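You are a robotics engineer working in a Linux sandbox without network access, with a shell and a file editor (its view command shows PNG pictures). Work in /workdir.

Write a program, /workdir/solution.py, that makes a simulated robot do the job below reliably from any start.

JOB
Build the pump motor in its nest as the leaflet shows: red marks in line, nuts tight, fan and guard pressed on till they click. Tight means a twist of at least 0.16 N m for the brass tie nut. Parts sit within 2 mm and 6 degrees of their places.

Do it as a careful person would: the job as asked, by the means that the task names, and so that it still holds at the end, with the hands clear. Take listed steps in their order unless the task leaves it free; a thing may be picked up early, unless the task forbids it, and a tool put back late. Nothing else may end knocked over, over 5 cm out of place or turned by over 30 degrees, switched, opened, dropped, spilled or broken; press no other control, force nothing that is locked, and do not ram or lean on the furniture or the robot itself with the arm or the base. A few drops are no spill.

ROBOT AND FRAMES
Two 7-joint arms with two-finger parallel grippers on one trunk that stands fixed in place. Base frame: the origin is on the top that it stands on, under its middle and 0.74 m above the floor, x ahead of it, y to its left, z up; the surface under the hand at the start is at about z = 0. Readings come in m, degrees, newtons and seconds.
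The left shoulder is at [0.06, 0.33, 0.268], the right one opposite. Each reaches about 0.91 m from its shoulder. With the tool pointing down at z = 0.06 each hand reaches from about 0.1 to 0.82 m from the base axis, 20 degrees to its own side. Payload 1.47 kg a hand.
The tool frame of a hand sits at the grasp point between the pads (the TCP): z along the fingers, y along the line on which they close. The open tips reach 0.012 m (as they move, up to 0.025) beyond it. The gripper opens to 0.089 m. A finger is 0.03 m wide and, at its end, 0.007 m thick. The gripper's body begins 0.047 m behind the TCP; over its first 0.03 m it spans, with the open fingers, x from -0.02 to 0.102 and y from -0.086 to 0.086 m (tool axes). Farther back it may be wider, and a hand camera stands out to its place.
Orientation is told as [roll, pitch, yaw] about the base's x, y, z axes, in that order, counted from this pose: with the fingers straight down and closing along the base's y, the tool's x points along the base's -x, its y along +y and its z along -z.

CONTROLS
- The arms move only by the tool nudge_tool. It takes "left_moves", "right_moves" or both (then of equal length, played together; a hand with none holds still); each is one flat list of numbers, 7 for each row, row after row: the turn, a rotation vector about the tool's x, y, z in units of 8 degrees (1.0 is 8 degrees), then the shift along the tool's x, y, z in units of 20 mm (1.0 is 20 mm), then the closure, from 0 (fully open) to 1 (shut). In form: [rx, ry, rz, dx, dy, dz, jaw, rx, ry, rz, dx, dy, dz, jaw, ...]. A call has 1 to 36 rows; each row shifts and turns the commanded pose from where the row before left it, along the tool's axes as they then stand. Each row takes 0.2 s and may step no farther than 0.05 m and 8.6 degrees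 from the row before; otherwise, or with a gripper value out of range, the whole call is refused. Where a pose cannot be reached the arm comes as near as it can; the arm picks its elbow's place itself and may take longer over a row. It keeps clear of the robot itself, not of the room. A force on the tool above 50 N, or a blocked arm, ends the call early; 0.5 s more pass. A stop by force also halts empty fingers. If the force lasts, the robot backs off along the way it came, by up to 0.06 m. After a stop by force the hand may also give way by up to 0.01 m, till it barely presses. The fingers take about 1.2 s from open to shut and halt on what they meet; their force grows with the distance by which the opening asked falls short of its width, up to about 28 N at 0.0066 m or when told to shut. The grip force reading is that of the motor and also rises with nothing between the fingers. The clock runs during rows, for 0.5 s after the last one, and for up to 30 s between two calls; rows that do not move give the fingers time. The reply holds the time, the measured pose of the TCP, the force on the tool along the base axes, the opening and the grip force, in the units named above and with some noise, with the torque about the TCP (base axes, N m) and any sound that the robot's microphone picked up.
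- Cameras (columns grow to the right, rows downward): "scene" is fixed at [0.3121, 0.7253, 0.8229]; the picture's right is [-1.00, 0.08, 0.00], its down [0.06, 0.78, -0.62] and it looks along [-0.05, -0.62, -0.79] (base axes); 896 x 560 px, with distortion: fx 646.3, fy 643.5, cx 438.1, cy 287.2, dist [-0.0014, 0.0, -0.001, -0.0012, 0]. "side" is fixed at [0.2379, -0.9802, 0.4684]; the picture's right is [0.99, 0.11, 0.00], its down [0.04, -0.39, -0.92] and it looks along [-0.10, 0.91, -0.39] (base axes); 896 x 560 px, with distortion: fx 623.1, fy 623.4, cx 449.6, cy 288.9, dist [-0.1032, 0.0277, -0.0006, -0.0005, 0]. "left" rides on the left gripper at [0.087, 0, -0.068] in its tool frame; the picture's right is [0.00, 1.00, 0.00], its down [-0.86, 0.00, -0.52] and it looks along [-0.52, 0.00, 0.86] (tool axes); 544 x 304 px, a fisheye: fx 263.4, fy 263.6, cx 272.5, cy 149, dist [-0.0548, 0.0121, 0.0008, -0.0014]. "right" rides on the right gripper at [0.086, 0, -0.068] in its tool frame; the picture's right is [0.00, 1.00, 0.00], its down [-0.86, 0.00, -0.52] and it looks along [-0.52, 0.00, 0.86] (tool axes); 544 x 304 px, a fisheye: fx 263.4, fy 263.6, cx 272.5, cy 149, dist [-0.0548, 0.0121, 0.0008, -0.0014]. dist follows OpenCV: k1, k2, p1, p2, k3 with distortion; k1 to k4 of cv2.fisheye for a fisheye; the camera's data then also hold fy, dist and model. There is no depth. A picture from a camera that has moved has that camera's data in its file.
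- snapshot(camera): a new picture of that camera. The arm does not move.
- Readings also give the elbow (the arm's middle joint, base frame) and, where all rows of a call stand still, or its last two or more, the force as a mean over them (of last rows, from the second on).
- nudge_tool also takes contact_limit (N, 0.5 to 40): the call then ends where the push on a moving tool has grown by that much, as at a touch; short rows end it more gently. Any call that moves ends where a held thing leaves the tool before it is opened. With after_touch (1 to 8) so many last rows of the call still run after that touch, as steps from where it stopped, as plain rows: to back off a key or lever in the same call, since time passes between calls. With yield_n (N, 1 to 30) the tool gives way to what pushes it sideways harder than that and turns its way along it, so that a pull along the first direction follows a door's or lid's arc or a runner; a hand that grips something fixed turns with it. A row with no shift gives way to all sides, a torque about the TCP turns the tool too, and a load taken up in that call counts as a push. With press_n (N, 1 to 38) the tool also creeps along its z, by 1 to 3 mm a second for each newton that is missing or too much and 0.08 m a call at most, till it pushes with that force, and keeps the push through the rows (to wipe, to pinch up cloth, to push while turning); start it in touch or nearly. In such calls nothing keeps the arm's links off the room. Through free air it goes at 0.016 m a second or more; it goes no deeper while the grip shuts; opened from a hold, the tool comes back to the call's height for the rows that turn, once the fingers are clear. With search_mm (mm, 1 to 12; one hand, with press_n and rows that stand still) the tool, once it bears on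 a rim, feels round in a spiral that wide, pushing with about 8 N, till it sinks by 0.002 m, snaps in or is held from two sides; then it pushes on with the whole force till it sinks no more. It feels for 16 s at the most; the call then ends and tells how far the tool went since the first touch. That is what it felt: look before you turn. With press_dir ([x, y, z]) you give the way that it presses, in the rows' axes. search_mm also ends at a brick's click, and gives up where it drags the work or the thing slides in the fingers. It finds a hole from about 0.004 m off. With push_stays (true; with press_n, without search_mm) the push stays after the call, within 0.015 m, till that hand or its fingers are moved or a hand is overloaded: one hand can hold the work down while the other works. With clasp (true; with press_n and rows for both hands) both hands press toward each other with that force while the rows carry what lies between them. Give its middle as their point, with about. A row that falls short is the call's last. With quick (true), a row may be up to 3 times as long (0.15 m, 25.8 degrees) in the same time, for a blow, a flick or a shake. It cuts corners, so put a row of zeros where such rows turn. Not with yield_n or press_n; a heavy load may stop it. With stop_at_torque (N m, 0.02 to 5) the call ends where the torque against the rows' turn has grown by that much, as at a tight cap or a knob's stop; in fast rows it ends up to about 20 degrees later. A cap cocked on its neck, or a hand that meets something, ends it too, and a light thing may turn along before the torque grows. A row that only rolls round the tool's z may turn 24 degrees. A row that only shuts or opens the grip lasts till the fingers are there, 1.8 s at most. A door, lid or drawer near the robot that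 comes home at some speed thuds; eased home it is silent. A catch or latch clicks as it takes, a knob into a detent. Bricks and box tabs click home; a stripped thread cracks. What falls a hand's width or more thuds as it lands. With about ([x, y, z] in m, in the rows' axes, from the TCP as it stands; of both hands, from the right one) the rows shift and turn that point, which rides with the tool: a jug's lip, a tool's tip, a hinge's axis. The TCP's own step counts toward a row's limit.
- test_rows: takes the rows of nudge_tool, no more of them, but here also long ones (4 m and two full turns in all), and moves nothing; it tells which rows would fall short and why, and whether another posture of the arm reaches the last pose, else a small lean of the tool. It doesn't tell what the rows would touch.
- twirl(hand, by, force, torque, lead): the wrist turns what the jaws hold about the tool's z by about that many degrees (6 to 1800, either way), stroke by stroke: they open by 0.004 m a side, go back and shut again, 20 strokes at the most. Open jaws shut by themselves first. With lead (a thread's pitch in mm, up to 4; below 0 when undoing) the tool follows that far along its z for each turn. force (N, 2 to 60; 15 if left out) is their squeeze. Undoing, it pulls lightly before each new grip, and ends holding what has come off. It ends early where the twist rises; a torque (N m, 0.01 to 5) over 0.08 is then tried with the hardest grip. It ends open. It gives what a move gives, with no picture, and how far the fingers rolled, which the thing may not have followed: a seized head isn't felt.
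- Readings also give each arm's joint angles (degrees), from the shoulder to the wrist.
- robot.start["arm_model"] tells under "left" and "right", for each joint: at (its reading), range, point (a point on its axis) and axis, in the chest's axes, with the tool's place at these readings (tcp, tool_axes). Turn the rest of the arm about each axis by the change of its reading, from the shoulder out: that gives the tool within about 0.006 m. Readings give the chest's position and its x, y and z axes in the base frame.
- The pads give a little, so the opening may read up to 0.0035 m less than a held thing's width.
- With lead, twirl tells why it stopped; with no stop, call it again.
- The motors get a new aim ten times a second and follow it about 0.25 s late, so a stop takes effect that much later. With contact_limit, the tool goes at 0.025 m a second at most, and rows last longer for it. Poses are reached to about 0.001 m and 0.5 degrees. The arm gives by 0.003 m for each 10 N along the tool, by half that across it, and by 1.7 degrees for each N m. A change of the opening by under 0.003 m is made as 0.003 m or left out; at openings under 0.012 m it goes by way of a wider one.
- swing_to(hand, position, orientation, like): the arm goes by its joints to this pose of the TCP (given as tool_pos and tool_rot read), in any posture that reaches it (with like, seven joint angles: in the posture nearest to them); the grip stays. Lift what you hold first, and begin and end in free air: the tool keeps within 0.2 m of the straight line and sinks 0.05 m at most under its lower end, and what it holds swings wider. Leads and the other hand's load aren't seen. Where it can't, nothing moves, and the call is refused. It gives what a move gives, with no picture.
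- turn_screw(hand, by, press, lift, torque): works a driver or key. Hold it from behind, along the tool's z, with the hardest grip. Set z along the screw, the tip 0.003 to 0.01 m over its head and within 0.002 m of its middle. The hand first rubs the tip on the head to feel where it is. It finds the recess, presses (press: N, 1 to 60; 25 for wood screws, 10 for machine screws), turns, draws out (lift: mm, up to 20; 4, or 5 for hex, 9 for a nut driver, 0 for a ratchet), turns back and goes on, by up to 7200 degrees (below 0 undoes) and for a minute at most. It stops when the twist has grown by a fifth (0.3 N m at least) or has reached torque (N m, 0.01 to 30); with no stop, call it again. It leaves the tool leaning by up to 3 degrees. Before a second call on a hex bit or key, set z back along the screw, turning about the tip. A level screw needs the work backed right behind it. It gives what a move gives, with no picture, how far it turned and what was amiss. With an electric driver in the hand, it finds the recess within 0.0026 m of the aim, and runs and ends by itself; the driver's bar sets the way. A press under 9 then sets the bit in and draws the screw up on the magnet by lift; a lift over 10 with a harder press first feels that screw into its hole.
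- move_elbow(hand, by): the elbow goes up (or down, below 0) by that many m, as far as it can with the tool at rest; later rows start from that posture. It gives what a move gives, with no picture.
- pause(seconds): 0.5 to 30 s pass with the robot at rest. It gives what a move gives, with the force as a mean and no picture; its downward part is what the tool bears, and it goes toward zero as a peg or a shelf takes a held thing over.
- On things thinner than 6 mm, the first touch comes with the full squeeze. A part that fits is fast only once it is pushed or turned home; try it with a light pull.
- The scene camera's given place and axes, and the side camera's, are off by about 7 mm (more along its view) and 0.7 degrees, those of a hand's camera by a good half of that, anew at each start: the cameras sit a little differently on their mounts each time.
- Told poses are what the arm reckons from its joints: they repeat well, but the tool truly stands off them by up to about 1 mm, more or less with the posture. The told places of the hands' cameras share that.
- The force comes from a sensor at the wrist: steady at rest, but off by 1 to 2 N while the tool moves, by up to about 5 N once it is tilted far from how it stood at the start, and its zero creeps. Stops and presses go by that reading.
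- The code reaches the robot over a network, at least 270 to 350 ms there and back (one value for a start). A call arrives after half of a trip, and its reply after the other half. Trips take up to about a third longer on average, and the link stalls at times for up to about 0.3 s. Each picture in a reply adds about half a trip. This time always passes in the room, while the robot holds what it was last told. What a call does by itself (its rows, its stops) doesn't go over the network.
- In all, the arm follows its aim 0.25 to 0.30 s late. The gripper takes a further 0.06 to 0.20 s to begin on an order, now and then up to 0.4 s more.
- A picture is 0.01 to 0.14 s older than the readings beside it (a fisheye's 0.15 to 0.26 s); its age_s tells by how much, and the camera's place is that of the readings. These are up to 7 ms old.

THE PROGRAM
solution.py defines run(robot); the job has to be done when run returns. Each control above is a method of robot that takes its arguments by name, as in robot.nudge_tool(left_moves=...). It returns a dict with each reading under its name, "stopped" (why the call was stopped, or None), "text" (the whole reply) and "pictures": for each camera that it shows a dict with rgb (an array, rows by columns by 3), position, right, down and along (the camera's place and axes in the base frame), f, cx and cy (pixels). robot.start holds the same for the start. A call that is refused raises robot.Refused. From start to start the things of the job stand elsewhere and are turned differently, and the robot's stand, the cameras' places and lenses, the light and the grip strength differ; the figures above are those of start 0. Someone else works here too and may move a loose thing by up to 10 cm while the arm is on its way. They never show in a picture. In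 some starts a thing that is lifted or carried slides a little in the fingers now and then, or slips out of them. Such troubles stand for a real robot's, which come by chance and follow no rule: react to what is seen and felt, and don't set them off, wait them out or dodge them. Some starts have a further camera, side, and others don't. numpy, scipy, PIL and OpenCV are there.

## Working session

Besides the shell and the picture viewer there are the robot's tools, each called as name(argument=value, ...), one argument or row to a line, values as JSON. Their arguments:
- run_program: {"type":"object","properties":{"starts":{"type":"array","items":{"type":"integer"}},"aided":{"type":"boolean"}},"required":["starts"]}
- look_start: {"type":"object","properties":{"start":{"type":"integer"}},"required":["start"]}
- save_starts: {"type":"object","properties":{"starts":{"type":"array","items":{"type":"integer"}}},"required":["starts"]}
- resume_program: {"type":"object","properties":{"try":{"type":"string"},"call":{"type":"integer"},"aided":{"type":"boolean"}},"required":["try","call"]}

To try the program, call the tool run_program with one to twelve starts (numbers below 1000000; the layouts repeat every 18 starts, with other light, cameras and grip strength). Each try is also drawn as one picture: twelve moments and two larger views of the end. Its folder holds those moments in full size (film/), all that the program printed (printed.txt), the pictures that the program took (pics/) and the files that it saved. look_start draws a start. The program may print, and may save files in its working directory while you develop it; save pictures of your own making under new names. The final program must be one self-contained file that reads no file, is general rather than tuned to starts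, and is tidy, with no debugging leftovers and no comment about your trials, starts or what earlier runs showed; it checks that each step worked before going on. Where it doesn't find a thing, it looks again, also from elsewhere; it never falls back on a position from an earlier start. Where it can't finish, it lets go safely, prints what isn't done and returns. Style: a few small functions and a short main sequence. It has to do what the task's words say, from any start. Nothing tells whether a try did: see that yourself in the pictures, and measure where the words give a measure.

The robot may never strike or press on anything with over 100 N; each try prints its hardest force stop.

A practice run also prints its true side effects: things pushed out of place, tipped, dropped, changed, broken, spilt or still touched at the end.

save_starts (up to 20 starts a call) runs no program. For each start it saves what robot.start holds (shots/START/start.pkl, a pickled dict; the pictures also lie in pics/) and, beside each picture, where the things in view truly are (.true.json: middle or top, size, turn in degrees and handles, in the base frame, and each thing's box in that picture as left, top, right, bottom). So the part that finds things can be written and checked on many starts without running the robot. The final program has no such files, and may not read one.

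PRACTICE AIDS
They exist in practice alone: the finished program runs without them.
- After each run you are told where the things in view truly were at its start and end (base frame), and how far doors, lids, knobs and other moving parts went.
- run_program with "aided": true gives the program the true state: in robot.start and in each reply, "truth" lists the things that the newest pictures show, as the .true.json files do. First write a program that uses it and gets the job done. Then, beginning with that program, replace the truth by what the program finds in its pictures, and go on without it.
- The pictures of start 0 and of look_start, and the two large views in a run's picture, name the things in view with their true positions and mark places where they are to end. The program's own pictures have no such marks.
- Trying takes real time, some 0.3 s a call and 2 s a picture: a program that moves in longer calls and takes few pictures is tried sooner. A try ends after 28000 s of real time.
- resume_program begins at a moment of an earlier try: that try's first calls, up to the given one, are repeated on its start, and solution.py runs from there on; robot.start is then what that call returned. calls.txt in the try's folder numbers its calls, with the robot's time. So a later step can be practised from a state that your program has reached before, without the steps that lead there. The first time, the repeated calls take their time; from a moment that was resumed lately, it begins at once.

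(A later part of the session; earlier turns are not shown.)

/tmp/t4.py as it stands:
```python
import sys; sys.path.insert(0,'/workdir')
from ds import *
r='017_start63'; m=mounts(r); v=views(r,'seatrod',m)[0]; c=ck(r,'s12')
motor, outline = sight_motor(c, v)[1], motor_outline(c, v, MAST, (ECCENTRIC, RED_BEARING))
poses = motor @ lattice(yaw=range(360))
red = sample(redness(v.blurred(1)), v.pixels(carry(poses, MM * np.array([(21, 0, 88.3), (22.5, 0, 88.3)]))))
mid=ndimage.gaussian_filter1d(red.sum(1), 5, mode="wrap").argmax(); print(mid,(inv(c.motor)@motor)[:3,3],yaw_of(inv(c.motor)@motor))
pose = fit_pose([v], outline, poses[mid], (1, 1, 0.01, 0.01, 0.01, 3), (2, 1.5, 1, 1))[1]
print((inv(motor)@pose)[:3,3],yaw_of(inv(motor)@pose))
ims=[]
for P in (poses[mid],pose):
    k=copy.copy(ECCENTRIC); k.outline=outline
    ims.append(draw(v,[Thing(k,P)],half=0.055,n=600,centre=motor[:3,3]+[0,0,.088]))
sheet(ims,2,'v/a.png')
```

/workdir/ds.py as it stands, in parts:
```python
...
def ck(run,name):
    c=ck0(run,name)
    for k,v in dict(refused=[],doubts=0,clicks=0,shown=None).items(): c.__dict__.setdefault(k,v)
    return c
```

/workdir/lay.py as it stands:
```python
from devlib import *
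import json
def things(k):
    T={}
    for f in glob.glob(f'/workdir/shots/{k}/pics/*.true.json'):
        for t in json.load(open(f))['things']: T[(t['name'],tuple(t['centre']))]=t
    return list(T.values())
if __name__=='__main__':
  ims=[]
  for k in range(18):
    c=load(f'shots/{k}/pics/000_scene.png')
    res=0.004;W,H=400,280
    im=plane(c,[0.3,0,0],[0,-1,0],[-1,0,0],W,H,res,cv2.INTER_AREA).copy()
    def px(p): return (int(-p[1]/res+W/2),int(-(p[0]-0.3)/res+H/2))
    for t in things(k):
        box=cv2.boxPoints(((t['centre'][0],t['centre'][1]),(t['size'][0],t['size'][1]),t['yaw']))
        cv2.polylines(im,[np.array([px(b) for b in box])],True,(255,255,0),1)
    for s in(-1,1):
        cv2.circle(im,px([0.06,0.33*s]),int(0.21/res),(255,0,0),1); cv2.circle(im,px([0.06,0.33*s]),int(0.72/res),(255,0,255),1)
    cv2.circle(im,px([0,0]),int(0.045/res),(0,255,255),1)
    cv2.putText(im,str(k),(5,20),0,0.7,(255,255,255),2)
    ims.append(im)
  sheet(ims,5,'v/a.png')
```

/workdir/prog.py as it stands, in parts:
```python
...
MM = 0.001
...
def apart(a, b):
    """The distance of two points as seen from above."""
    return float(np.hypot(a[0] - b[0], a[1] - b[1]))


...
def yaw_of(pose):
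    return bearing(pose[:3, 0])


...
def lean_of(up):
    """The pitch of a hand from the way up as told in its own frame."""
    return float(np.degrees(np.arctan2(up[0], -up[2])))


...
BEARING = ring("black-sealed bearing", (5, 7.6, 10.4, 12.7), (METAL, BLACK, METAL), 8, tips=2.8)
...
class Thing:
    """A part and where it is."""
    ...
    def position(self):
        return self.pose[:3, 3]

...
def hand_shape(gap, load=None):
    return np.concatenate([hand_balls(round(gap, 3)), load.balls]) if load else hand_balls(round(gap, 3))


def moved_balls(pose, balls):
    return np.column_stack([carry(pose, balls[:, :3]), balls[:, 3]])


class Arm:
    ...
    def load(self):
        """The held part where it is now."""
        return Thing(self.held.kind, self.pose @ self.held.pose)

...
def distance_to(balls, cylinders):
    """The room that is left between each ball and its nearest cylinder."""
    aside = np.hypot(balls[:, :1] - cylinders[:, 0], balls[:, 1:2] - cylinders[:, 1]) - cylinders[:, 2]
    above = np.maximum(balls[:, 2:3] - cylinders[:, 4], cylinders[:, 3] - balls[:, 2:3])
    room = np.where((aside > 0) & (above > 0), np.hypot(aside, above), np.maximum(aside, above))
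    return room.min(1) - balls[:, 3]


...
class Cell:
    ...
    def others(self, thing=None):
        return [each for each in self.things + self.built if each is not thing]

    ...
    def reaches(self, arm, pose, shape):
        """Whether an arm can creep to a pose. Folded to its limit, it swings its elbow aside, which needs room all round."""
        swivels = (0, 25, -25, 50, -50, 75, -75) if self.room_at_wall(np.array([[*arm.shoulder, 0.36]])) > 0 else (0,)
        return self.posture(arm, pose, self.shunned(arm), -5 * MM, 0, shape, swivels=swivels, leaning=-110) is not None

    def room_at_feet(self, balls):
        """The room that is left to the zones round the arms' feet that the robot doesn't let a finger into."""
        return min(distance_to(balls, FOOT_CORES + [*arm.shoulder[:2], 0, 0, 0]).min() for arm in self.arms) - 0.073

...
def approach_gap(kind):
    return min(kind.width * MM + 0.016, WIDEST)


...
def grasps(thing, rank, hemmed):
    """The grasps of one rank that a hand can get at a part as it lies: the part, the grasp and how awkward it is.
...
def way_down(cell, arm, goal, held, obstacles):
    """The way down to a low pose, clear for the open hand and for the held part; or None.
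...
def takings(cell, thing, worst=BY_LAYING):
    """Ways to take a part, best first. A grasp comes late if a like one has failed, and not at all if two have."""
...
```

```bash
cd /workdir && cat wrap.py && cat ds.py && cat ed.py && cat ev.sh lg.sh && cat t4.py
```

```text
"""development wrapper: logs what prog.py does, with the truth beside it when aided"""
import os,sys,time,json,pickle,traceback,numpy as np
import prog
from prog import *
from dev import Spy,number
from ds import NAMES,true_pose
KINDS={k.name:k for k in NAMES.values()}
VERIFY=(141,137,131)
class P(pickle.Pickler):
    def persistent_id(s,o): return o.name if isinstance(o,Kind) else None
class U(pickle.Unpickler):
    def persistent_load(s,i): return KINDS[i]
def short(k): return k.name.replace('-sealed bearing','').split()[-1][:5]
def save(cell,name):
    spy,rd=cell.robot,cell.reading; cell.robot=cell.reading=None; sh=cell.shown; cell.shown=None
    P(open(f'my/ck_{name}.pkl','wb')).dump((spy.n,cell)); cell.robot,cell.reading,cell.shown=spy,rd,sh; spy.say(f'== {name} at call {spy.n} cpu {time.process_time():.0f}')
def patch(spy,cell,soft=()):
    say=spy.say; known={}
    def err(t):
        if t is None: return ''
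        s=f'{short(t.kind)} [{t.position[0]*1e3:.1f} {t.position[1]*1e3:.1f} {t.position[2]*1e3:.1f}] y{yaw_of(t.pose):.0f} t{tilt_of(t.pose):.0f}'
        T=[x for x in spy.seen if NAMES.get(x['name']) is t.kind]
        if not T: return s
        x=min(T,key=lambda x:apart(x['centre'],t.centre)); Q=true_pose(x); d=(t.position-Q[:3,3])*1e3
        return s+f" ERR {d[0]:.1f},{d[1]:.1f},{d[2]:.1f}"+(f" y{wrap(yaw_of(t.pose)-yaw_of(Q),t.kind.period):.1f}" if t.kind.period else '')+(f" truetilt {x['tilt']} c{x['centre']}" if x['tilt']>2 and not(t.kind is ROD and x['tilt']<12) else '')
    def hook(name,before=None,after=None):
        f=getattr(prog,name)
        def g(*a,**k):
            if before: before(*a,**k)
            r=f(*a,**k)
            if after:
                o=after(r,*a,**k)
                if o is not None: return o
            return r
        setattr(prog,name,g)
    def tag(s): spy.tag=s.replace(' ','')
    hook('calibrate_cameras',lambda c:(say('nest',c.nest[:2,3].round(3),round(yaw_of(c.nest)),'leaflet',c.leaflet[:2,3].round(3),round(yaw_of(c.leaflet))),tag('cal')))
    hook('calibrate',after=lambda r,V,N:say('CAL',len(V),r[1][:2,3].round(4),round(yaw_of(r[1]),1),round(r[2],2)))
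    hook('take_stock',lambda c,v:(save(c,'stock'),tag('survey')))
    hook('inspect',lambda c,k,s,w:tag('insp'+short(k)),lambda r,c,k,s,w:say('INSPECT',short(k),s[:2].round(3),f'{r[0]:.2f}',err(r[1])))
    hook('locate',after=lambda r,*a:say('LOCATED',err(r)))
    hook('confirm',lambda c,t,f:say('CONFIRM',f'{f[0]:.2f}',err(f[1])))
    hook('take',lambda c,t:tag('take'+short(t.kind)),lambda r,c,t:say('TAKEN',r.way.arm.name,err(r.way.arm.load)))
    hook('reach_over',after=lambda r,c,w:over(r[1],c,r[0]))
    over=(lambda r,c,t:say('OVER',short(t.kind),r.way.arm.name,'rank',r.rank,'lean',round(lean_of(r.way.goal[2,:3])),'heading',round(yaw_of(r.way.goal)),'crowd',round(c.crowding(moved_balls(r.way.goal,hand_shape(approach_gap(t.kind)))),2)))
    hook('set_aside',lambda c,a:tag('aside'+short(a.held.kind)))
    hook('line_up',lambda c,w:tag('line'+short(STEPS[min(len(c.built),14)].kind)))
    hook('mark_angle',after=lambda r,c,v:say('MARK',round(r,1),'true',[round(wrap(t['yaw']-yaw_of(c.nest)+90),1) for n in ('weighted eccentric','flanged crankcase') for t in spy.seen if t['name']==n]))
    def after_tight(r,c,s):
        say('TIGHT',r)
        if number() in VERIFY:
            arm=prog.reach_in(c,s,[grasp_of(NUT,tool_pose([0,0,0],0)[:3,:3],[])],approach_gap(NUT))
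            say('VERIFY',c.call('twirl',hand=arm.name,by=90,force=15,torque=0.17,lead=1.0)['text'][-300:]); arm.open_to(arm.gap); arm.withdraw()
    hook('tighten',after=after_tight)
    hook('step_back',lambda c,a:tag('seat'+short(STEPS[min(len(c.built),14)].kind)))
    hook('sight_load',after=lambda r,V,l:say('LOAD',((r.position-l.position)*1e3).round(1),err(r)))
    hook('sight_motor',after=lambda r,c,v,h=None:say('MOTOR',f'{r[0]:.2f}',((r[1]-c.motor)[:2,3]*1e3).round(1),round(yaw_of(r[1])-yaw_of(c.motor),1)))
    hook('insert',lambda a,s,h:say('HOME',(h[:3,3]*1e3).round(1)))
    def after_seated(r,c,v,s):
        out=[]
        for t in spy.seen:
            if t['name'] in NAMES and apart(t['centre'],c.motor[:3,3])<0.06:
                q=carry(inv(c.motor),true_pose(t)[:3,3] if t['name']!='piston rod' else t['centre'])*1e3
                out.append(f"{short(NAMES[t['name']])} {q[0]:.1f},{q[1]:.1f} z{t['foot_top_z'][0]*1e3:.0f} y{wrap(t['yaw']-yaw_of(c.motor)):.0f} t{t['tilt']}")
        say('SEATED',short(s.kind),r,'TRUE','; '.join(out))
        if 'seated' in soft: return True
    hook('seated',after=after_seated)
    hook('persist',lambda c,a,s:save(c,f's{STEPS.index(s)}') if a is prog.fit else None)
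    hook('clear_hands',lambda c:save(c,'end'))
    def pr(*a): say('PRINT',*a); print(*a)
    prog.print=pr
def main(robot,soft=(),steps=None):
    name='new'
    if robot.start['clock']>0:
        name=json.load(open('/workdir/resume.json'))[str(number())]
        n,cell=U(open(name,'rb')).load(); spy=cell.robot=Spy(robot,n); cell.reading=robot.start
    else:
        spy=Spy(robot); cell=Cell(spy)
    patch(spy,cell,soft)
    try:
        if name=='new': prog.find_nest(cell); prog.take_stock(cell,prog.calibrate_cameras(cell))
        for step in STEPS[len(cell.built):steps]: prog.assemble(cell,step)
        prog.print('built')
    except (Trouble,Mishap,robot.Refused) as t: prog.print('STOPPED',t,len(cell.built))
    except Exception: spy.say(traceback.format_exc()); raise
    prog.clear_hands(cell)
from prog import *
import pickle,glob
from types import SimpleNamespace
from devlib import sheet
from lay import things
np.set_printoptions(precision=4,suppress=True,linewidth=200)
def lv(f,fix=None):
    d=pickle.load(open(f,'rb')); h=d['camera']; r=d['read']
    if h in('left','right'):
        tool=frame(r[h+'_tool_pos'],Rotation.from_euler('xyz',r[h+'_tool_rot'],degrees=True).as_matrix()@TOLD_ZERO)
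        v=View(d['picture'],SimpleNamespace(mount=fix[h+'_mount'] if fix and h+'_mount' in fix else inv(tool)@told_place(d['picture'])@(np.eye(4) if fix is None else fix[h]),pose=tool,gap=r[h+'_finger_gap'],name=h))
    else: v=View(d['picture'])
    v.hand=h; v.tag=d['tag']; v.truth=d['truth']; v.file=f
    return v
def views(run,pat,fix=None): return [lv(f,fix) for f in sorted(glob.glob(f'/workdir/runs/{run}/my/*_{pat}.pkl'))]
def gam(im,g=0.7): return (255*(np.clip(im,0,255)/255)**g).astype(np.uint8)
def patch(v,P,half,n=240):
    a=np.array(P)-v.eye; a/=np.linalg.norm(a); r=v.pose[:3,0]-a*(a@v.pose[:3,0]); r/=np.linalg.norm(r); d=np.cross(a,r)
    s=np.linspace(-half,half,n); pts=np.array(P)+s[None,:,None]*r+s[:,None,None]*d
    return gam(sample(v.rgb,v.pixels(pts),cv2.INTER_CUBIC))
NAMES={'end shield':SHIELD,'black-sealed bearing':BEARING,'small stator':STATOR,'small rotor':ROTOR,'brass spacer':SPACER,'flanged crankcase':CRANKCASE,'weighted eccentric':ECCENTRIC,'red-sealed bearing':RED_BEARING,'piston rod':ROD,'blue collar':COLLAR,'brass tie nut':NUT,'white fan':FAN,'four-legged guard':GUARD}
def true_pose(t):
    k=NAMES[t['name']]; P=upright([*t['centre'][:2],t['foot_top_z'][0]],t['yaw'])
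    if k is ROD: return upright([*t['centre'][:2],0],t['yaw'])@frame([0.0195,0,0.0033],turn([0,1,0],9.6))
    P=P@upright([{CRANKCASE:.009,ECCENTRIC:-.004}.get(k,0),0,0])
    return P if k.period else upright(P[:3,3])
RUNS=['010_start%d'%k for k in (18,20,22,25,29,31,32,33,34)]
def cal(run): return pickle.load(open(f'/workdir/runs/{run}/cal.pkl','rb'))
def parts(k,N): return [t for t in things(k%18) if t['name'] in NAMES and apart(t['centre'],N[:3,3])<0.75]

def ck0(run,name):
    import wrap
    return wrap.U(open(f'/workdir/runs/{run}/my/ck_{name}.pkl','rb')).load()[1]
def mounts(run):
    c=ck(run,'stock'); return {a.name+'_mount':a.mount for a in c.arms}
def draw(v,things,S=3,half=0.06,n=360,centre=None):
    """a patch round the first thing with the things' outlines"""
    c=v.pixels(things[0].centre if centre is None else centre); r=half*v.picture['f']/norm(v.eye-things[0].centre); k=n/(2*r)
    M=np.array([[k,0,n/2-k*c[0]],[0,k,n/2-k*c[1]]]); im=gam(cv2.warpAffine(v.rgb,M,(n,n),flags=cv2.INTER_CUBIC))
    for t,col in zip(things,[(255,255,0),(255,0,255),(0,255,255)]):
        for p in v.pixels(carry(t.pose,t.kind.outline[:,:3])): cv2.circle(im,np.round(M@[*p,1]).astype(int),1,col,-1)
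    return im
def ck(run,name):
    c=ck0(run,name)
    for k,v in dict(refused=[],doubts=0,clicks=0,shown=None).items(): c.__dict__.setdefault(k,v)
    return c
def sub(f,a,b):
    f='/workdir/src/'+[x for x in __import__('os').listdir('/workdir/src') if x.startswith(f)][0]
    s=open(f).read(); assert s.count(a)==1,(f,s.count(a),a); open(f,'w').write(s.replace(a,b,1))
def between(f,a,b,new):
    f='/workdir/src/'+[x for x in __import__('os').listdir('/workdir/src') if x.startswith(f)][0]
    s=open(f).read(); i=s.index(a); j=s.index(b,i) if b else len(s); open(f,'w').write(s[:i]+new+s[j:])
# usage: ev.sh run [from [to]]   events only
if [ -n "$2" ]; then sed -n "/^== $2 at/,/^== ${3:-zzz} at/p" runs/$1/log.txt; else cat runs/$1/log.txt; fi | grep -v '^[0-9]' | cut -c1-${W:-200}
# usage: lg.sh run from to   compact log
sed -n "/^== $2 at/,/^== ${3:-zzz} at/p" runs/$1/log.txt | sed 's/stopped in row/STOP/; s/(\(left\|right\) hand): the force on the tool changed.*//; s/it found no way there; nothing moved//; s/every row is in reach/ok/; s/  *$//' | cut -c1-${W:-170}
from ds import *
import prog,sys
def variants(cell,view,held):
    outline = motor_outline(cell, view, Thing(held.kind, view.tool @ held.pose).cylinders if held else MAST)
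    steps = np.arange(-3, 3.1, 0.75); out=[sight_motor(cell,view,held)[1]]
    pose = scan_outline([view], outline, cell.motor @ lattice(x=steps, y=steps, yaw=range(-5,6)))
    out.append(fit_pose([view], outline, pose, (1.5, 1.5, 0.01, 0.01, 0.01, 3), (2, 1.5, 1, 1))[1])
    o2=motor_outline(cell, view, Thing(held.kind, view.tool @ held.pose).cylinders if held else MAST,(CRANKCASE,))
    pose = scan_outline([view], o2, cell.motor @ lattice(x=steps, y=steps, yaw=range(-5,6)))
    out.append(fit_pose([view], o2, pose, (1.5, 1.5, 0.01, 0.01, 0.01, 3), (2, 1.5, 1, 1))[1])
    o3=o2-[0,0,0.0007,0,0]
    pose = scan_outline([view], o3, cell.motor @ lattice(x=steps, y=steps, yaw=range(-5,6)))
    out.append(fit_pose([view], o3, pose, (1.5, 1.5, 0.01, 0.01, 0.01, 3), (2, 1.5, 1, 1))[1])
    return out
R=[]
for f in sorted(glob.glob('runs/024*/my/ck_s[67].pkl')+glob.glob('runs/019*/my/ck_s[67].pkl')):
    run=f.split('/')[1]; name=f[-6:-4]
    import wrap
    n0=wrap.U(open(f,'rb')).load()[0]; cell=ck(run,name); fx={a.name+'_mount':a.mount for a in cell.arms}
    V=[v for v in views(run,'linenut',fx) if int(v.file.split('/')[-1][:4])>n0][:2]
    if len(V)<2: continue
    held=Thing(NUT,inv(grasp_of(NUT,tool_pose([0,0,0],0)[:3,:3],[])))
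    t=[t for t in V[1].truth if t['name']=='flanged crankcase']
    if not t: continue
    P=true_pose(t[0]); stud=np.array([0,0.044 if name=='s6' else -0.044,0]); E=[variants(cell,v,held) for v in V]
    row=[]
    for a,b in zip(*E):
        m=upright((a+b)[:3,3]/2,yaw_of(a+b)); d=(carry(m,stud)-carry(P,stud))*[1,1,0]@V[1].tool[:3,:3]*1e3
        row+=[d[0],d[1],wrap(yaw_of(a)-yaw_of(P)),wrap(yaw_of(b)-yaw_of(P))]
    R.append(row)
    if 'start132' in run: print(run,np.round(row,1))
R=np.array(R).reshape(len(R),-1,4); print(len(R)); print(R.mean(0).round(2)); print(R.std(0).round(2))
```

```bash
cd /workdir && sed -i 's/^    import wrap$/    import wrap as W/; s/n0=wrap.U/n0=W.U/' t4.py && OMP_NUM_THREADS=1 timeout 500 python t4.py 2>&1 | tail -20; grep -h VERIFY runs/024_start137/log.txt runs/024_start141/log.txt | cut -c1-330
```

```text
024_start132 [ 0.3  0.1 -0.8 -1.   0.3  0.2 -0.9 -1.   0.3  0.1 -0.9 -0.9  0.  -0.1 -0.9 -0.8]
024_start132 [ 0.4  0.4 -0.2 -0.3  0.4  0.4 -0.2 -0.4  0.4  0.3 -0.3 -0.5  0.3  0.4 -0.3 -0.5]
31
[[ 0.32 -0.14  0.3   0.26]
 [ 0.33 -0.13  0.3   0.23]
 [ 0.37 -0.15  0.3   0.34]
 [ 0.14 -0.18  0.28  0.32]]
[[0.51 0.57 0.73 0.81]
 [0.5  0.57 0.71 0.76]
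 [0.5  0.58 0.77 0.86]
 [0.5  0.59 0.76 0.83]]
VERIFY 
VERIFY 
VERIFY : 0.2
VERIFY 0
```

```bash
cd /workdir && ls runs/024_start140/my/*.pkl | grep ck_; W=220 sh lg.sh 024_start140 s1 end | head -70; cat off.py
```

```text
runs/024_start140/my/ck_end.pkl
runs/024_start140/my/ck_s0.pkl
runs/024_start140/my/ck_s1.pkl
runs/024_start140/my/ck_stock.pkl
== s1 at call 290 cpu 91
291 583.1 nudge r  p[23.7 -749.2 379.5] r[0.0 0.1 85.0] F[0.19 0.43 -0.33] g36.9
292 585.3 swing l  p[339.3 325.7 253.9] r[-1.7 1.4 -144.3] F[0.6 -0.3 -0.1] g67.5 q[13 -40 -8 147 -8 74 45]
293 587.6 swing l  p[295.1 588.1 327.3] r[-2.0 0.9 -113.5] F[0.5 -0.4 -0.2] g67.5 q[-39 -26 -6 125 -5 80 23]
294 589.7 swing l  p[23.3 748.3 379.8] r[0.1 0.1 -84.9] F[0.6 -0.4 0.2] g67.5 q[-92 -11 -3 103 0 87 0]
295 test ok
296 593.1 swing r  p[440.7 -573.7 308.3] r[0.1 -0.1 -168.3] F[0.5 0.5 -0.2] g36.9 q[-32 -5 -1 110 0 76 -44]
297 596.1 swing r  p[465.7 -98.1 234.4] r[0.1 0.0 -61.6] F[0.2 0.3 -0.4] g36.9 q[17 -1 12 117 0 64 -89]
298 598.8 swing r  p[41.9 139.1 162.5] r[-0.2 -0.1 44.9] F[0.3 0.5 -0.3] g36.9 q[86 4 6 123 -1 53 -132]
299 test ok
300 601.8 nudge r contact=10 p[46.5 179.2 162.1] r[0.3 -0.1 45.3] F[0.2 0.6 -0.4] g36.9
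OVER nut right rank 0 lean 0 heading -135 crowd 0.0
301 602.8 nudge r  p[46.6 179.0 162.1] r[0.3 -0.1 45.3] F[0.27 0.52 -0.45] g36.9
302 snap right takeblack
CONFIRM 1.84 nut [46.3 179.2 -0.1] y-0 t0 ERR 0.3,0.2,-0.1
303 608.1 nudge r contact=10 p[47.2 178.4 69.8] r[-0.2 0.1 44.8] F[0.4 0.7 -0.2] g36.9
304 609.1 nudge r  p[47.2 178.3 70.0] r[-0.2 0.1 44.8] F[0.32 0.67 -0.29] g36.9
305 snap right takeblack
CONFIRM 1.85 nut [46.4 179.1 -0.0] y0 t0 ERR 0.4,0.1,-0.0
306 612.1 nudge r contact=5 p[46.0 179.6 39.0] r[-0.2 0.1 44.8] F[0.0 0.6 -0.3] g36.9
307 614.0 nudge r contact=5 p[45.6 179.0 28.7] r[0.3 0.0 45.0] F[0.2 0.4 -0.4] g36.9
308 615.8 nudge r  p[45.7 179.2 29.0] r[0.3 0.0 45.0] F[0.21 0.6 -0.34] g20.7
309 617.3 nudge r  p[46.5 178.9 69.0] r[0.3 0.0 45.0] F[0.3 0.5 -0.7] g20.7
310 620.3 nudge r  p[46.6 179.5 162.0] r[0.3 0.0 45.0] F[0.1 0.5 -0.9] g20.7
311 621.8 nudge r  p[42.8 138.4 162.2] r[0.3 0.0 45.0] F[0.1 0.6 -0.9] g20.7
TAKEN right nut [42.9 138.8 133.2] y0 t0 ERR -0.1,-0.2,-0.8
312 test ok
313 625.9 swing r  p[340.1 -50.2 161.6] r[0.1 0.1 -135.1] F[0.0 0.4 -0.8] g20.7 q[47 -9 -2 138 -1 51 1]
314 test ok
315 627.2 nudge r  p[340.0 -49.9 161.6] r[0.2 0.1 -135.0] F[0.09 0.48 -0.76] g20.7
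316 snap right asidenut
317 632.4 nudge r contact=10 p[340.1 -49.9 68.9] r[-0.3 0.1 -135.0] F[0.1 0.6 -0.8] g20.7
318 634.5 nudge r contact=10 p[339.5 -50.0 42.8] r[0.2 -0.1 -135.0] F[0.1 0.4 -0.7] g20.7
319 639.5 nudge r contact=3 p[339.5 -50.0 28.9] r[0.2 -0.1 -135.0] F[0.1 0.5 -0.1] g20.7  STOP 21
320 641.0 nudge r  p[339.5 -50.0 28.8] r[0.2 -0.1 -135.0] F[0.07 0.59 -0.5] g36.9
321 642.5 nudge r  p[339.4 -50.0 69.6] r[0.1 -0.3 -135.0] F[0.0 0.5 -0.6] g36.9
322 644.7 nudge r  p[341.1 -49.9 160.9] r[0.0 -0.4 -135.0] F[0.2 0.5 -0.7] g36.9
PRINT Trying again: no hand can get at the black-sealed bearing.
323 649.2 swing r  p[445.4 -510.9 268.2] r[-0.3 -0.2 154.8] F[0.2 0.4 -0.7] g36.9 q[-24 -10 -1 121 0 69 0]
324 652.4 swing r  p[24.1 -748.8 380.0] r[-0.1 -0.3 85.0] F[0.1 0.5 -0.6] g36.9 q[-92 -10 -3 103 0 88 0]
325 655.2 swing l  p[346.2 395.4 266.1] r[12.5 3.4 121.5] F[0.1 -0.3 0.8] g67.5 q[-16 -26 -2 134 6 83 -77]
326 657.8 swing l  p[95.2 177.1 146.8] r[0.3 25.7 -30.1] F[-0.3 -1.5 -2.5] g67.5 q[60 -42 0 165 12 80 -155]
327 658.8 nudge l  p[95.7 176.9 147.0] r[0.2 25.7 -29.8] F[-0.24 -1.36 -2.45] g67.5
328 snap left inspblack
INSPECT black [0.053 0.252] 1.66 black [53.4 251.6 0.0] y0 t0 ERR -0.6,0.6,0.0
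LOCATED black [53.4 251.6 0.0] y0 t0 ERR -0.6,0.6,0.0
PRINT Trying again: no hand can get at the black-sealed bearing.
329 662.6 swing l  p[95.7 176.9 147.0] r[0.2 25.7 -29.8] F[-0.3 -1.4 -2.5] g67.5 q[59 -42 0 165 12 80 -155]
330 663.7 nudge l  p[95.7 176.9 147.0] r[0.2 25.7 -29.8] F[-0.23 -1.44 -2.52] g67.5
331 snap left inspblack
INSPECT black [0.053 0.252] 1.65 black [53.4 251.6 0.0] y-0 t0 ERR -0.6,0.6,0.0
LOCATED black [53.4 251.6 0.0] y-0 t0 ERR -0.6,0.6,0.0
PRINT Trying again: no hand can get at the black-sealed bearing.
332 667.4 swing l  p[95.7 176.9 147.0] r[0.2 25.7 -29.8] F[-0.1 -1.4 -2.5] g67.5 q[59 -42 0 165 12 80 -155]
333 668.5 nudge l  p[95.7 176.9 147.0] r[0.2 25.7 -29.8] F[-0.17 -1.4 -2.58] g67.5
334 snap left inspblack
INSPECT black [0.053 0.252] 1.66 black [53.4 251.6 0.0] y0 t0 ERR -0.6,0.6,0.0
LOCATED black [53.4 251.6 0.0] y0 t0 ERR -0.6,0.6,0.0
PRINT Trying again: no hand can get at the black-sealed bearing.
335 672.0 swing l  p[95.7 176.9 147.0] r[0.2 25.7 -29.8] F[-0.1 -1.4 -2.5] g67.5 q[59 -42 0 165 12 80 -155]
336 673.1 nudge l  p[95.7 176.9 147.0] r[0.2 25.7 -29.8] F[-0.17 -1.4 -2.61] g67.5
337 snap left inspblack
INSPECT black [0.053 0.252] 1.67 black [53.4 251.6 0.0] y0 t0 ERR -0.6,0.6,0.0
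LOCATED black [53.4 251.6 0.0] y0 t0 ERR -0.6,0.6,0.0
PRINT Trying again: no hand can get at the black-sealed bearing.
338 676.7 swing l  p[95.7 176.9 147.0] r[0.2 25.7 -29.8] F[-0.1 -1.4 -2.6] g67.5 q[59 -42 0 165 12 80 -155]
339 677.8 nudge l  p[95.7 176.9 147.0] r[0.2 25.7 -29.8] F[-0.18 -1.31 -2.61] g67.5
340 snap left inspblack
INSPECT black [0.053 0.252] 1.67 black [53.4 251.6 0.0] y0 t0 ERR -0.6,0.6,0.0
LOCATED black [53.4 251.6 0.0] y0 t0 ERR -0.6,0.6,0.0
"""offline flow test: kinematic robot, perception replaced by truth"""
import sys,time,collections; sys.path.insert(0,'/workdir')
import prog
from ds import *
NESTS=pickle.load(open('/workdir/nests.pkl','rb'))
class Fake:
    class Refused(Exception): pass
    def __init__(s,k):
        s.start=pickle.load(open(f'/workdir/shots/{k}/start.pkl','rb')); s.r=dict(s.start); s.r['text']=''; s.r['stopped']=None; s.n=collections.Counter(); s.width=0; s.bad=[]
    def put(s,hand,pose,joints):
        s.r=dict(s.r); s.r[hand+'_tool_pos']=pose[:3,3].copy(); s.r[hand+'_tool_rot']=Rotation.from_matrix(pose[:3,:3]@TOLD_ZERO).as_euler('xyz',degrees=True); s.r[hand+'_joint angles']=joints
    def swing_to(s,hand,position,orientation,like):
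        s.n['swing']+=1; s.r['stopped']=None
        s.put(hand,frame(position,Rotation.from_euler('xyz',orientation,degrees=True).as_matrix()@TOLD_ZERO),like); return s.r
    def nudge_tool(s,left_moves=None,right_moves=None,**kw):
        s.n['nudge']+=1; arm=s.cell.arms[left_moves is None]; rows=np.reshape(left_moves or right_moves,(-1,7)); P=arm.pose
        assert len(rows)<=36
        for r in rows:
            assert norm(r[3:6])*0.02<=0.05 and norm(r[:3])*8<=8.6
            P=P@frame(r[3:6]*0.02,turn(r[:3],8))
        if kw.get('contact_limit',0)>20: P=arm.pose
        j=arm.solve(P,arm.joints.astype(float))
        if j is None or (j<arm.limits[:,0]).any() or (j>arm.limits[:,1]).any(): s.bad.append(('ik',P[:3,3].round(3))); j=arm.joints
        s.put(arm.name,P,j); s.r[arm.name+'_finger_gap']=s.width if rows[-1,6]==1 else 0.089*(1-rows[-1,6]); s.r['text']='heard: snap' if kw.get('contact_limit',0)>20 else 'the torque grew'*('stop_at_torque' in kw); s.r['stopped']='x' if 'stop_at_torque' in kw else None; return s.r
    def test_rows(s,**kw):
        assert len(list(kw.values())[0])<=252
        return dict(text='')
    def twirl(s,**kw): return dict(s.r,text='stopped: rose to the torque',**{'fingers rolled':900})
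def true6(t):
    P=true_pose(t)
    if t['tilt']>3 and NAMES[t['name']] is ECCENTRIC:
        th=Thing(ECCENTRIC,upright(P[:3,3]*[1,1,0],t['yaw'])@frame([0,0,0],turn(direction(TILTDIR),t['tilt']))); return shifted(th.pose,-th.balls[:,2].min()*UP)
    return P
TILTDIR=0; LIMIT=40
def stub():
    prog.Arm.look=lambda s:SimpleNamespace(arm=s,tool=s.pose,hide=lambda *a:0)
    prog.Cell.screen=lambda s,v,t=None:v
    prog.judge=prog.measure=lambda v,t:(1,t)
    prog.fit_part=lambda v,t,*a:(1,t)
    prog.sight_load=lambda v,l:l
    prog.sight_motor=lambda c,v,h=None:(1,c.motor)
    prog.seated=lambda *a:True
    import itertools; A=itertools.cycle([0,9,0,0,0]); prog.mark_angle=lambda *a:next(A)
    prog.calibrate=lambda V,N:(V[0].arm.mount,N,1)
def settle(t):
    if t.aslant<30: return t.levelled
    z=t.pose[:3,2]
    if t.aslant>150: R=turn(np.cross(z,-UP)/(norm(np.cross(z,UP))+1e-9),180-tilt_of(t.pose))
    else: a=np.cross(UP,z); R=turn(a/norm(a),90-tilt_of(t.pose))
    th=Thing(t.kind,frame(t.position,R@t.pose[:3,:3])); return Thing(t.kind,shifted(th.pose,-th.balls[:,2].min()*UP))
def make(k):
    f=Fake(k); cell=Cell(f); f.cell=cell; find_nest(cell); cell.nest=upright(cell.nest[:3,3],round(yaw_of(cell.nest)/45)*45)
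    T=[Thing(NAMES[t['name']],true6(t)) for t in things(k) if t['name'] in NAMES and apart(t['centre'],cell.nest[:3,3])<0.75]
    q=carry(inv(cell.nest),CHART); cell.covered[:]=(np.abs(q[...,1])>0.62)|(q[...,0]<-0.33)|(q[...,0]>0.24)|((np.abs(q[...,0])<0.068)&(np.abs(q[...,1])<0.055))
    for x,y,r,a,b in np.concatenate([t.cylinders for t in T]+[cell.obstacles()]):
        if a<0.06: cell.covered[np.hypot(CHART[...,0]-x,CHART[...,1]-y)<r]=1
    return f,cell,T
def one(k,fall=None):
    stub(); t0=time.time(); f,cell,T=make(k); out=[]
    look=Cell.look_at; miss=[]
    def look_at(s,target,*a,**kw):
        v=look(s,target,*a,**kw)
        if v is None: miss.append('X')
        return v
    def locate(cell,kind,survey=()):
        src=cell.lost if any(t.kind is kind for t in cell.lost) else T
        t=next(t for t in src if t.kind is kind); src.remove(t)
        if src is cell.lost: t=settle(t)
        look_at(cell,t.centre*[1,1,0]); cell.things.append(t); return t
    prog.locate=locate
    ro=prog.reach_over
    def reach_over(cell,thing):
        thing,tk=ro(cell,thing); f.width=thing.kind.width*MM; P=tk.thing.pose@tk.grasp
        back=apart(tk.way.poses[1][:3,3],P[:3,3]); side=apart(tk.way.gate[:3,3],tk.way.poses[0][:3,3])
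        out.append(f"{thing.kind.name.split()[-1][:3]}:{tk.way.arm.name[0]}"+(f'*{tk.rank}/{lean_of(P[2,:3]):.0f}' if tk.rank else '')+(f'b{back*1e3:.0f}' if back>0.002 else '')+(f's{side*1e3:.0f}' if side>0.002 else '')); return thing,tk
    prog.reach_over=reach_over
    cell.look_at=lambda *a,**kw:look_at(cell,*a,**kw)
    import signal,traceback
    def alarm(*a): raise Trouble('TIMEOUT in '+'>'.join(x.name for x in traceback.extract_stack() if 'prog' in x.filename))
    signal.signal(signal.SIGALRM,alarm); signal.alarm(LIMIT)
    try:
        calibrate_cameras(cell); miss.append('|')
        for spot in carry(cell.nest,SURVEY): cell.look_at(spot,0.145)
        miss.append('|')
        if fall:
            dice=np.random.default_rng(k)
            for i,t in enumerate(T):
                if t.kind in fall[0]: T[i]=Thing(t.kind,upright(t.position*[1,1,0],dice.uniform(0,360))@t.kind.any_way[1:][fall[1]])
        for step in sorted(STEPS,key=lambda s:-s.kind.height): locate(cell,step.kind)
        if not fall: persist(cell,lay_flat,STEPS[9])
        for step in STEPS[1:]: persist(cell,clear_nest,step)
        out.append('|')
        for step in STEPS: assemble(cell,step)
        clear_hands(cell)
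    except Trouble as e: out.append('TROUBLE '+str(e))
    prog.reach_over=ro; signal.alarm(0)
    return f'{k} {time.time()-t0:.0f}s {dict(f.n)} {"".join(miss)} bad{len(f.bad)} '+' '.join(out)
if __name__=='__main__':
    from multiprocessing import Pool
    for r in Pool(2).imap(one,[int(a) for a in sys.argv[1:]] or range(18)): print(r,flush=True)
```

```bash
cd /workdir && W=230 sh lg.sh 024_start132 s6 s7 | tail -32 | cut -c1-260; grep -A6 VERIFY runs/024_start137/log.txt | head -30 | cut -c1-250
```

```text
CONFIRM 1.83 nut [234.9 -596.9 0.1] y0 t0 ERR 0.9,0.1,0.1
394 750.6 nudge r contact=5 p[235.2 -597.1 39.9] r[-0.2 0.2 120.2] F[0.6 0.4 0.1] g36.0
395 752.6 nudge r contact=5 p[234.4 -596.3 28.5] r[0.0 0.0 120.0] F[0.3 0.5 0.1] g36.0
396 754.5 nudge r  p[234.5 -596.3 28.8] r[0.0 0.0 120.0] F[0.2 0.48 0.16] g20.7
397 756.0 nudge r  p[235.3 -596.7 69.4] r[0.0 0.0 120.0] F[0.3 0.2 -0.3] g20.7
398 757.7 nudge r  p[234.7 -596.3 123.6] r[0.0 0.0 120.0] F[0.6 0.1 -0.5] g20.7
TAKEN right nut [235.0 -596.9 94.9] y0 t0 ERR 0.0,0.1,-0.1
399 test ok
400 760.2 swing r  p[357.7 -368.5 149.9] r[-0.1 -0.1 172.5] F[0.6 0.3 -0.3] g20.7 q[-7 -28 0 157 0 51 0]
401 762.2 swing r  p[267.4 -142.3 172.9] r[-0.1 -0.2 -135.1] F[0.5 0.5 -0.4] g20.7 q[42 -35 0 158 0 58 -3]
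402 test ok
403 763.8 nudge r  p[267.3 -142.3 172.6] r[-0.1 -0.2 -135.2] F[0.4 0.37 -0.41] g20.7
404 snap right linenut
405 767.1 nudge r contact=10 p[299.0 -110.7 172.8] r[0.2 0.3 -135.2] F[0.1 0.2 -0.1] g20.7
406 768.3 nudge r  p[299.1 -110.7 172.7] r[0.2 0.3 -135.2] F[0.25 0.25 -0.14] g20.7
407 snap right linenut
LOAD [-0.9  0.2  0.1] nut [298.9 -109.9 144.1] y105 t0 ERR -1.1,0.1,0.1
MOTOR 0.59 [ 0.8 -0.2] -0.7
MOTOR 0.59 [0.3 0.2] -1.0
HOME [ 300.6 -111.6  106.6]
408 772.5 nudge r contact=4 p[300.4 -112.1 122.1] r[-0.3 0.1 -135.7] F[0.34 0.38 -0.25] g20.7
409 774.3 nudge r contact=4 p[300.9 -111.7 120.0] r[0.3 -0.2 -135.7] F[0.38 0.33 -0.19] g20.7
410 776.8 nudge r contact=4 p[300.4 -111.8 114.1] r[-0.4 -0.1 -136.1] F[-1.8 1.8 -0.4] g20.7  STOP 8
411 798.0 twirl r by=1800 force=15 lead=1.0 p[301.4 -116.2 111.6] r[0.1 0.2 -156.2] F[0.51 0.33 -0.03] g0.0 q[25 -18 17 156 8 42 12] fingers rolled: 200.0 | strokes: 2 | stopped: the grip shut on nothing
412 799.7 nudge r  p[301.3 -116.2 111.5] r[0.1 0.2 -156.2] F[0.48 0.22 0.17] g30.9 q[25 -18 17 156 8 42 12]
413 801.6 nudge r  p[300.4 -111.6 172.2] r[0.1 0.2 -156.2] F[0.4 0.5 -0.1] g30.9 q[26 -26 16 150 8 54 12]
414 803.3 nudge r  p[267.5 -141.9 172.5] r[0.0 0.2 -156.2] F[0.7 0.6 -0.1] g30.9 q[27 -37 14 158 10 58 10]
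415 804.4 nudge r  p[267.3 -142.1 172.3] r[0.1 0.2 -156.2] F[0.62 0.62 -0.11] g30.9 q[27 -37 14 158 10 58 10]
416 snap right seatnut
MOTOR 0.61 [0.1 0.7] -2.3
SEATED nut True TRUE shiel -0.2,-0.3 z10 y179 t0; black 0.8,-0.3 z21 y-2 t0; stato -0.2,-0.3 z18 y-145 t0; rotor 0.8,-0.3 z17 y-55 t0; space 0.8,0.7 z56 y87 t0; crank -0.2,-0.8 z51 y-2 t0
== s7 at call 416 cpu 61
VERIFY 
right_joint angles: [-89.9, -10.7, -4.4, 103.4, -0.8, 87.0, 0.8]
right_elbow: [0.056, -0.3273, 0.566]
chest position: [0.0001, -0.0002, 0.2681]
chest axes: [[1.0, 0.0, 0.0], [0.0, 1.0, 0.0], [0.0, 0.0, 1.0]]
fingers rolled: 1.0
strokes: 2
--
VERIFY 
right_joint angles: [-89.8, -10.7, -4.5, 103.4, -0.8, 87.0, 0.8]
right_elbow: [0.056, -0.3273, 0.566]
chest position: [0.0001, -0.0002, 0.2681]
chest axes: [[1.0, 0.0, 0.0], [0.0, 1.0, 0.0], [0.0, 0.0, 1.0]]
fingers rolled: 1.0
strokes: 2
```

```bash
cd /workdir && cat > t6.py <<'E'
from ds import *
import prog
cell=ck('024_start140','end')
r=pickle.load(open(sorted(glob.glob('runs/024_start140/my/0*.pkl'))[-1],'rb'))['read']
cell.reading=r
th=[t for t in cell.things+cell.lost if t.kind is BEARING]
print([t.position for t in th],[(t.kind.name,t.position.round(3)) for t in cell.things if apart(t.position,[0.054,0.251])<0.2])
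print([a.shoulder for a in cell.arms],cell.nest[:3,3],yaw_of(cell.nest))
t=[t for t in th if t.position[0]<0.1][0]
if t not in cell.things: cell.things.append(t)
T=list(itertools.islice(takings(cell,t),10)); print(len(T))
obstacles, hand = cell.obstacles(cell.others(t)), hand_shape(approach_gap(t.kind))
hemmed = distance_to(t.balls, cell.obstacles()).min(); print('hemmed',hemmed)
import collections
for rank in range(3):
    C=collections.Counter(); best=[]
    for (posed,grasp,awk),arm in itertools.product(grasps(t,rank,True),cell.arms):
        pose=posed.pose@grasp; balls=moved_balls(pose,hand); room=cell.room_at_feet(balls)
        ob=distance_to(balls,obstacles).min()
        if room<=-2*MM: C[arm.name,'feet']+=1; best.append((round(room*1e3,1),round(ob*1e3,1),arm.name)); continue
        if ob<1.5*MM: C[arm.name,'obst']+=1; best.append((round(room*1e3,1),round(ob*1e3,1),arm.name)); continue
        if not cell.reaches(arm,pose,hand): C[arm.name,'reach']+=1; print('  noreach',arm.name,round(yaw_of(pose)),round(lean_of(pose[2,:3])),round(room*1e3,1),round(ob*1e3,1)); continue
        C[arm.name,'way' if not way_down(cell,arm,pose,Thing(t.kind,inv(grasp)),obstacles) else 'ok']+=1
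    print(rank,dict(C),sorted(best,key=lambda b:-min(b[0]+2,b[1]-1.5))[:6])
E
OMP_NUM_THREADS=1 python t6.py | tail -60
```

```text
[array([0.3512, 0.2016, 0.    ]), array([0.0534, 0.2516, 0.    ])] [('stator', array([ 0.199,  0.384, -0.   ])), ('brass tie nut', array([0.129, 0.099, 0.   ])), ('fan', array([0.233, 0.289, 0.   ]))]
[array([0.0602, 0.3298, 0.2681]), array([ 0.06  , -0.3302,  0.2681])] [0.2055 0.19   0.    ] -0.025494576031007844
0
hemmed -0.0012072274893851608
0 {('left', 'feet'): 24, ('right', 'feet'): 24} [(np.float64(-40.9), np.float64(-39.6), 'left'), (np.float64(-40.9), np.float64(-39.6), 'right'), (np.float64(-39.4), np.float64(-39.6), 'left'), (np.float64(-39.4), np.float64(-39.6), 'right'), (np.float64(-37.4), np.float64(-39.6), 'left'), (np.float64(-37.4), np.float64(-39.6), 'right')]
  noreach right 90 55 -1.0 3.9
1 {('left', 'feet'): 1174, ('right', 'feet'): 1174, ('left', 'way'): 1, ('right', 'reach'): 1, ('left', 'obst'): 1, ('right', 'obst'): 1} [(np.float64(-2.2), np.float64(5.2), 'left'), (np.float64(-2.2), np.float64(5.2), 'right'), (np.float64(-2.5), np.float64(2.1), 'left'), (np.float64(-2.5), np.float64(2.1), 'right'), (np.float64(-2.9), np.float64(4.7), 'left'), (np.float64(-2.9), np.float64(4.7), 'right')]
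2 {('left', 'feet'): 96, ('right', 'feet'): 96} [(np.float64(-11.1), np.float64(-9.7), 'left'), (np.float64(-11.1), np.float64(-9.7), 'right'), (np.float64(-13.5), np.float64(-10.2), 'left'), (np.float64(-13.5), np.float64(-10.2), 'right'), (np.float64(-13.5), np.float64(-10.2), 'left'), (np.float64(-13.5), np.float64(-10.2), 'right')]
```

```bash
cd /workdir && ls -d runs/*_start{14,32,50,68,86,104,122} 2>/dev/null; for d in $(ls -d runs/0[12][0-9]_start{14,32,50,68,86,104,122} 2>/dev/null); do echo $d; grep -h "OVER black\|STOPPED\|PRINT built" $d/log.txt 2>/dev/null | head -6; done; cat probe.py | head -40
```

```text
runs/006_start14
runs/010_start32
runs/019_start86
runs/021_start86
runs/022_start86
runs/023_start86
runs/010_start32
runs/019_start86
PRINT STOPPED no hand can get at the black-sealed bearing 1
runs/021_start86
runs/022_start86
runs/023_start86
"""short aided trials: parts near the robot's feet, and the inner nut"""
import prog,traceback,json,wrap as W
from prog import *
from dev import Spy,number
from ds import NAMES,true_pose
from lay import things
def near(t): return min(min(apart(t.centre,(0.06,s)) for s in(.33,-.33))-0.004,apart(t.centre,(0,0))-0.005)<0.101
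def fetch(cell,step):
    tk=prog.take(cell,prog.whereabouts(cell,step.kind))
    return tk.rank==DIRECT
def main(robot,nuts=(15,)):
    k=number()%18; ALL=list(STEPS)
    if robot.start['clock']>0:
        n,cell=W.U(open(json.load(open('/workdir/resume.json'))[str(number())],'rb')).load(); spy=cell.robot=Spy(robot,n); cell.reading=robot.start
    else: spy=Spy(robot); cell=Cell(spy)
    W.patch(spy,cell,('seated',))
    try:
        if robot.start['clock']==0:
            prog.find_nest(cell); survey=prog.calibrate_cameras(cell); spy.tag='survey'
            T=[Thing(NAMES[t['name']],true_pose(t)) for t in things(k) if t['name'] in NAMES and apart(t['centre'],cell.nest[:3,3])<0.75]
            cell.things=[t for t in T if not near(t)]
            survey+=filter(None,(cell.look_at(spot,0.145) for spot in carry(cell.nest,SURVEY)))
            for t in T:
                if near(t):
                    step=cell.step_of(t.kind); prog.locate(cell,t.kind,survey); W.save(cell,'f'+W.short(t.kind)); prog.persist(cell,fetch,step); prog.free_hands(cell)
        if k in nuts:
            STEPS[:]=[s for s in ALL if s.kind in (SHIELD,STATOR,CRANKCASE,NUT)]+ALL[3:4]
            for step in STEPS[len(cell.built):-1]: prog.assemble(cell,step)
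        prog.print('done')
    except (Trouble,Mishap,robot.Refused) as t: prog.print('STOPPED',t,len(cell.built))
    except Exception: spy.say(traceback.format_exc()); raise
    prog.clear_hands(cell)
```

```bash
cd /workdir && cat > t7.py <<'E'
from ds import *
import prog
cell=ck('024_start140','end')
r=pickle.load(open(sorted(glob.glob('runs/024_start140/my/0*.pkl'))[-1],'rb'))['read']
cell.reading=r
t=[t for t in cell.things+cell.lost if t.kind is BEARING and t.position[0]<0.1][0]
if t not in cell.things: cell.things.append(t)
obstacles, hand = cell.obstacles(cell.others(t)), hand_shape(approach_gap(t.kind))
L=[]
for rank in (1,2):
    for (posed,grasp,awk),arm in itertools.product(grasps(t,rank,True),cell.arms):
        pose=posed.pose@grasp; balls=moved_balls(pose,hand); room=cell.room_at_feet(balls)
        ob=distance_to(balls,obstacles).min()
        if room<-9*MM: continue
        re=cell.reaches(arm,pose,hand)
        w=re and way_down(cell,arm,pose,Thing(t.kind,inv(grasp)),obstacles)
        L.append((round(room*1e3,1),round(ob*1e3,1),arm.name,rank,round(yaw_of(pose)),round(lean_of(pose[2,:3])),round(awk,2),re,bool(w)))
for l in sorted(L,reverse=True):
    if l[7] and l[1]>0: print(*l)
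print(len(L))
E
OMP_NUM_THREADS=1 python t7.py | tail -60
```

```text
-1.0 3.9 left 1 90 55 3.65 True False
-2.5 2.1 left 1 -90 -35 2.65 True True
-3.0 0.7 right 1 -90 -30 2.4 True False
-3.0 0.7 left 1 -90 -30 2.4 True False
-3.2 5.6 left 1 90 55 2.75 True False
-3.8 3.3 right 1 -90 -40 2.9 True False
-3.8 3.3 left 1 -90 -40 2.9 True True
-4.0 2.4 right 1 -90 -40 2.0 True False
-4.0 2.4 left 1 -90 -40 2.0 True True
-4.6 1.0 left 1 -90 -35 1.75 True False
-4.9 3.0 left 1 105 60 3.9 True False
-6.2 1.8 left 1 105 55 3.65 True False
-7.3 0.8 left 1 -105 -35 2.65 True False
-7.6 1.6 left 1 105 60 3.0 True False
-8.3 1.6 left 1 105 55 2.75 True False
-8.7 1.5 left 1 -105 -40 2.9 True True
-8.8 0.5 left 1 -105 -40 2.0 True False
168
```

```bash
cd /workdir && ls runs/02[0-3]_start86/ runs/02[0-3]_start86/my | head -60; for d in runs/02[1-3]_start86; do echo $d; tail -n 45 $d/printed.txt | cut -c1-200 | tail -12; done; tail -30 runs/023_start86/log.txt | cut -c1-200
```

```text
runs/021_start86/:
film
film.png
log.txt
my
pics
printed.txt
solution.py

runs/021_start86/my:
start.pkl

runs/022_start86/:
calls.txt
film
film.png
log.txt
my
pics
printed.txt
solution.py

runs/022_start86/my:
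0006_cal.pkl
0009_cal.pkl
0012_cal.pkl
0015_cal.pkl
0018_cal.pkl
0027_cal.pkl
0031_cal.pkl
0034_cal.pkl
0037_cal.pkl
0040_cal.pkl
0043_cal.pkl
0049_survey.pkl
0052_survey.pkl
0055_survey.pkl
0061_survey.pkl
0064_survey.pkl
0068_survey.pkl
0071_survey.pkl
0074_survey.pkl
0077_survey.pkl
0080_survey.pkl
0084_survey.pkl
ck_end.pkl
start.pkl

runs/023_start86/:
calls.txt
film
film.png
log.txt
my
pics
printed.txt
solution.py

runs/023_start86/my:
0006_cal.pkl
runs/021_start86
Traceback (most recent call last):
  File "solution.py", line 5, in run
    probe.main(robot,nuts=(15,9))
    ~~~~~~~~~~^^^^^^^^^^^^^^^^^^^
  File "/workdir/probe.py", line 16, in main
    wrap.patch(spy,cell,('seated',))
    ^^^^^^^^^^
AttributeError: 'function' object has no attribute 'patch'
runs/022_start86
done
runs/023_start86
done
OVER nut right rank 0 lean 0 heading -45 crowd 0.01
112 206.3 nudge r  p[46.3 179.2 162.4] r[0.2 0.0 134.9] F[0.29 -0.27 -0.01] g36.9  
113 snap right takeblack
CONFIRM 1.83 nut [45.7 179.0 0.0] y0 t0 ERR -0.3,0.0,0.0
114 211.4 nudge r contact=10 p[46.6 179.6 69.2] r[-0.2 -0.2 135.4] F[0.2 -0.4 0.3] g36.9  
115 213.3 nudge r  p[46.3 180.8 69.5] r[-0.2 -0.2 135.4] F[0.17 -0.32 0.28] g36.9  
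116 snap right takeblack
CONFIRM 1.67 nut [45.8 179.1 0.3] y-0 t0 ERR -0.2,0.1,0.3
117 216.0 nudge r contact=5 p[45.5 178.7 39.4] r[-0.2 -0.1 134.9] F[0.4 -0.2 0.2] g36.9  
118 217.7 nudge r contact=5 p[46.3 179.5 28.8] r[0.0 0.5 134.9] F[0.4 -0.3 0.2] g36.9  
119 219.5 nudge r  p[46.1 179.6 28.9] r[0.0 0.5 134.9] F[0.29 -0.42 0.24] g20.8  
120 221.0 nudge r  p[46.3 178.6 69.3] r[0.0 0.5 134.9] F[0.4 -0.4 -0.2] g20.8  
121 223.3 nudge r  p[46.5 179.4 162.8] r[0.0 0.5 134.9] F[0.5 -0.3 -0.4] g20.8  
122 224.8 nudge r  p[42.7 139.5 162.9] r[0.0 0.4 134.9] F[0.4 -0.1 -0.2] g20.8  
TAKEN right nut [42.7 139.5 134.3] y-0 t0 ERR -0.3,0.5,0.3
123 test every row is in reach
124 228.9 swing r  p[340.0 -49.8 161.5] r[0.3 0.7 -135.3] F[0.5 -0.2 -0.1] g20.8 q[47 -10 -2 139 -1 50 1] 
125 test every row is in reach
126 230.2 nudge r  p[340.1 -49.7 161.5] r[-0.2 0.5 -134.8] F[0.25 -0.36 -0.2] g20.8  
127 snap right asidenut
128 235.4 nudge r contact=10 p[339.2 -51.0 68.3] r[0.3 0.6 -135.3] F[0.4 0.0 -0.1] g20.8  
129 237.4 nudge r contact=10 p[339.9 -49.8 42.6] r[-0.2 0.4 -134.8] F[0.3 -0.1 -0.2] g20.8  
130 242.2 nudge r contact=3 p[340.4 -49.9 28.9] r[-0.2 0.4 -134.8] F[0.5 -0.3 0.2] g20.8  stopped in row 20 (right hand): the force on the tool changed by as much as was asked; the commanded pose now 
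131 243.7 nudge r  p[340.4 -49.9 28.9] r[-0.2 0.4 -135.3] F[0.36 -0.17 0.22] g36.9  
132 245.2 nudge r  p[338.5 -50.7 67.8] r[-0.2 0.5 -135.3] F[0.3 -0.3 0.1] g36.9  
133 247.4 nudge r  p[340.4 -49.1 161.8] r[-0.2 0.5 -135.4] F[0.1 -0.2 0.0] g36.9  
PRINT done
== end at call 133 cpu 13
134 250.1 swing r  p[445.8 -510.2 268.3] r[-0.1 0.2 155.0] F[0.4 -0.3 0.0] g36.9 q[-25 -10 0 121 0 69 0] 
135 252.4 swing r  p[22.2 -748.4 380.7] r[-0.2 -0.1 85.0] F[0.3 -0.1 0.2] g36.9 q[-92 -10 -3 103 0 88 0] 
```

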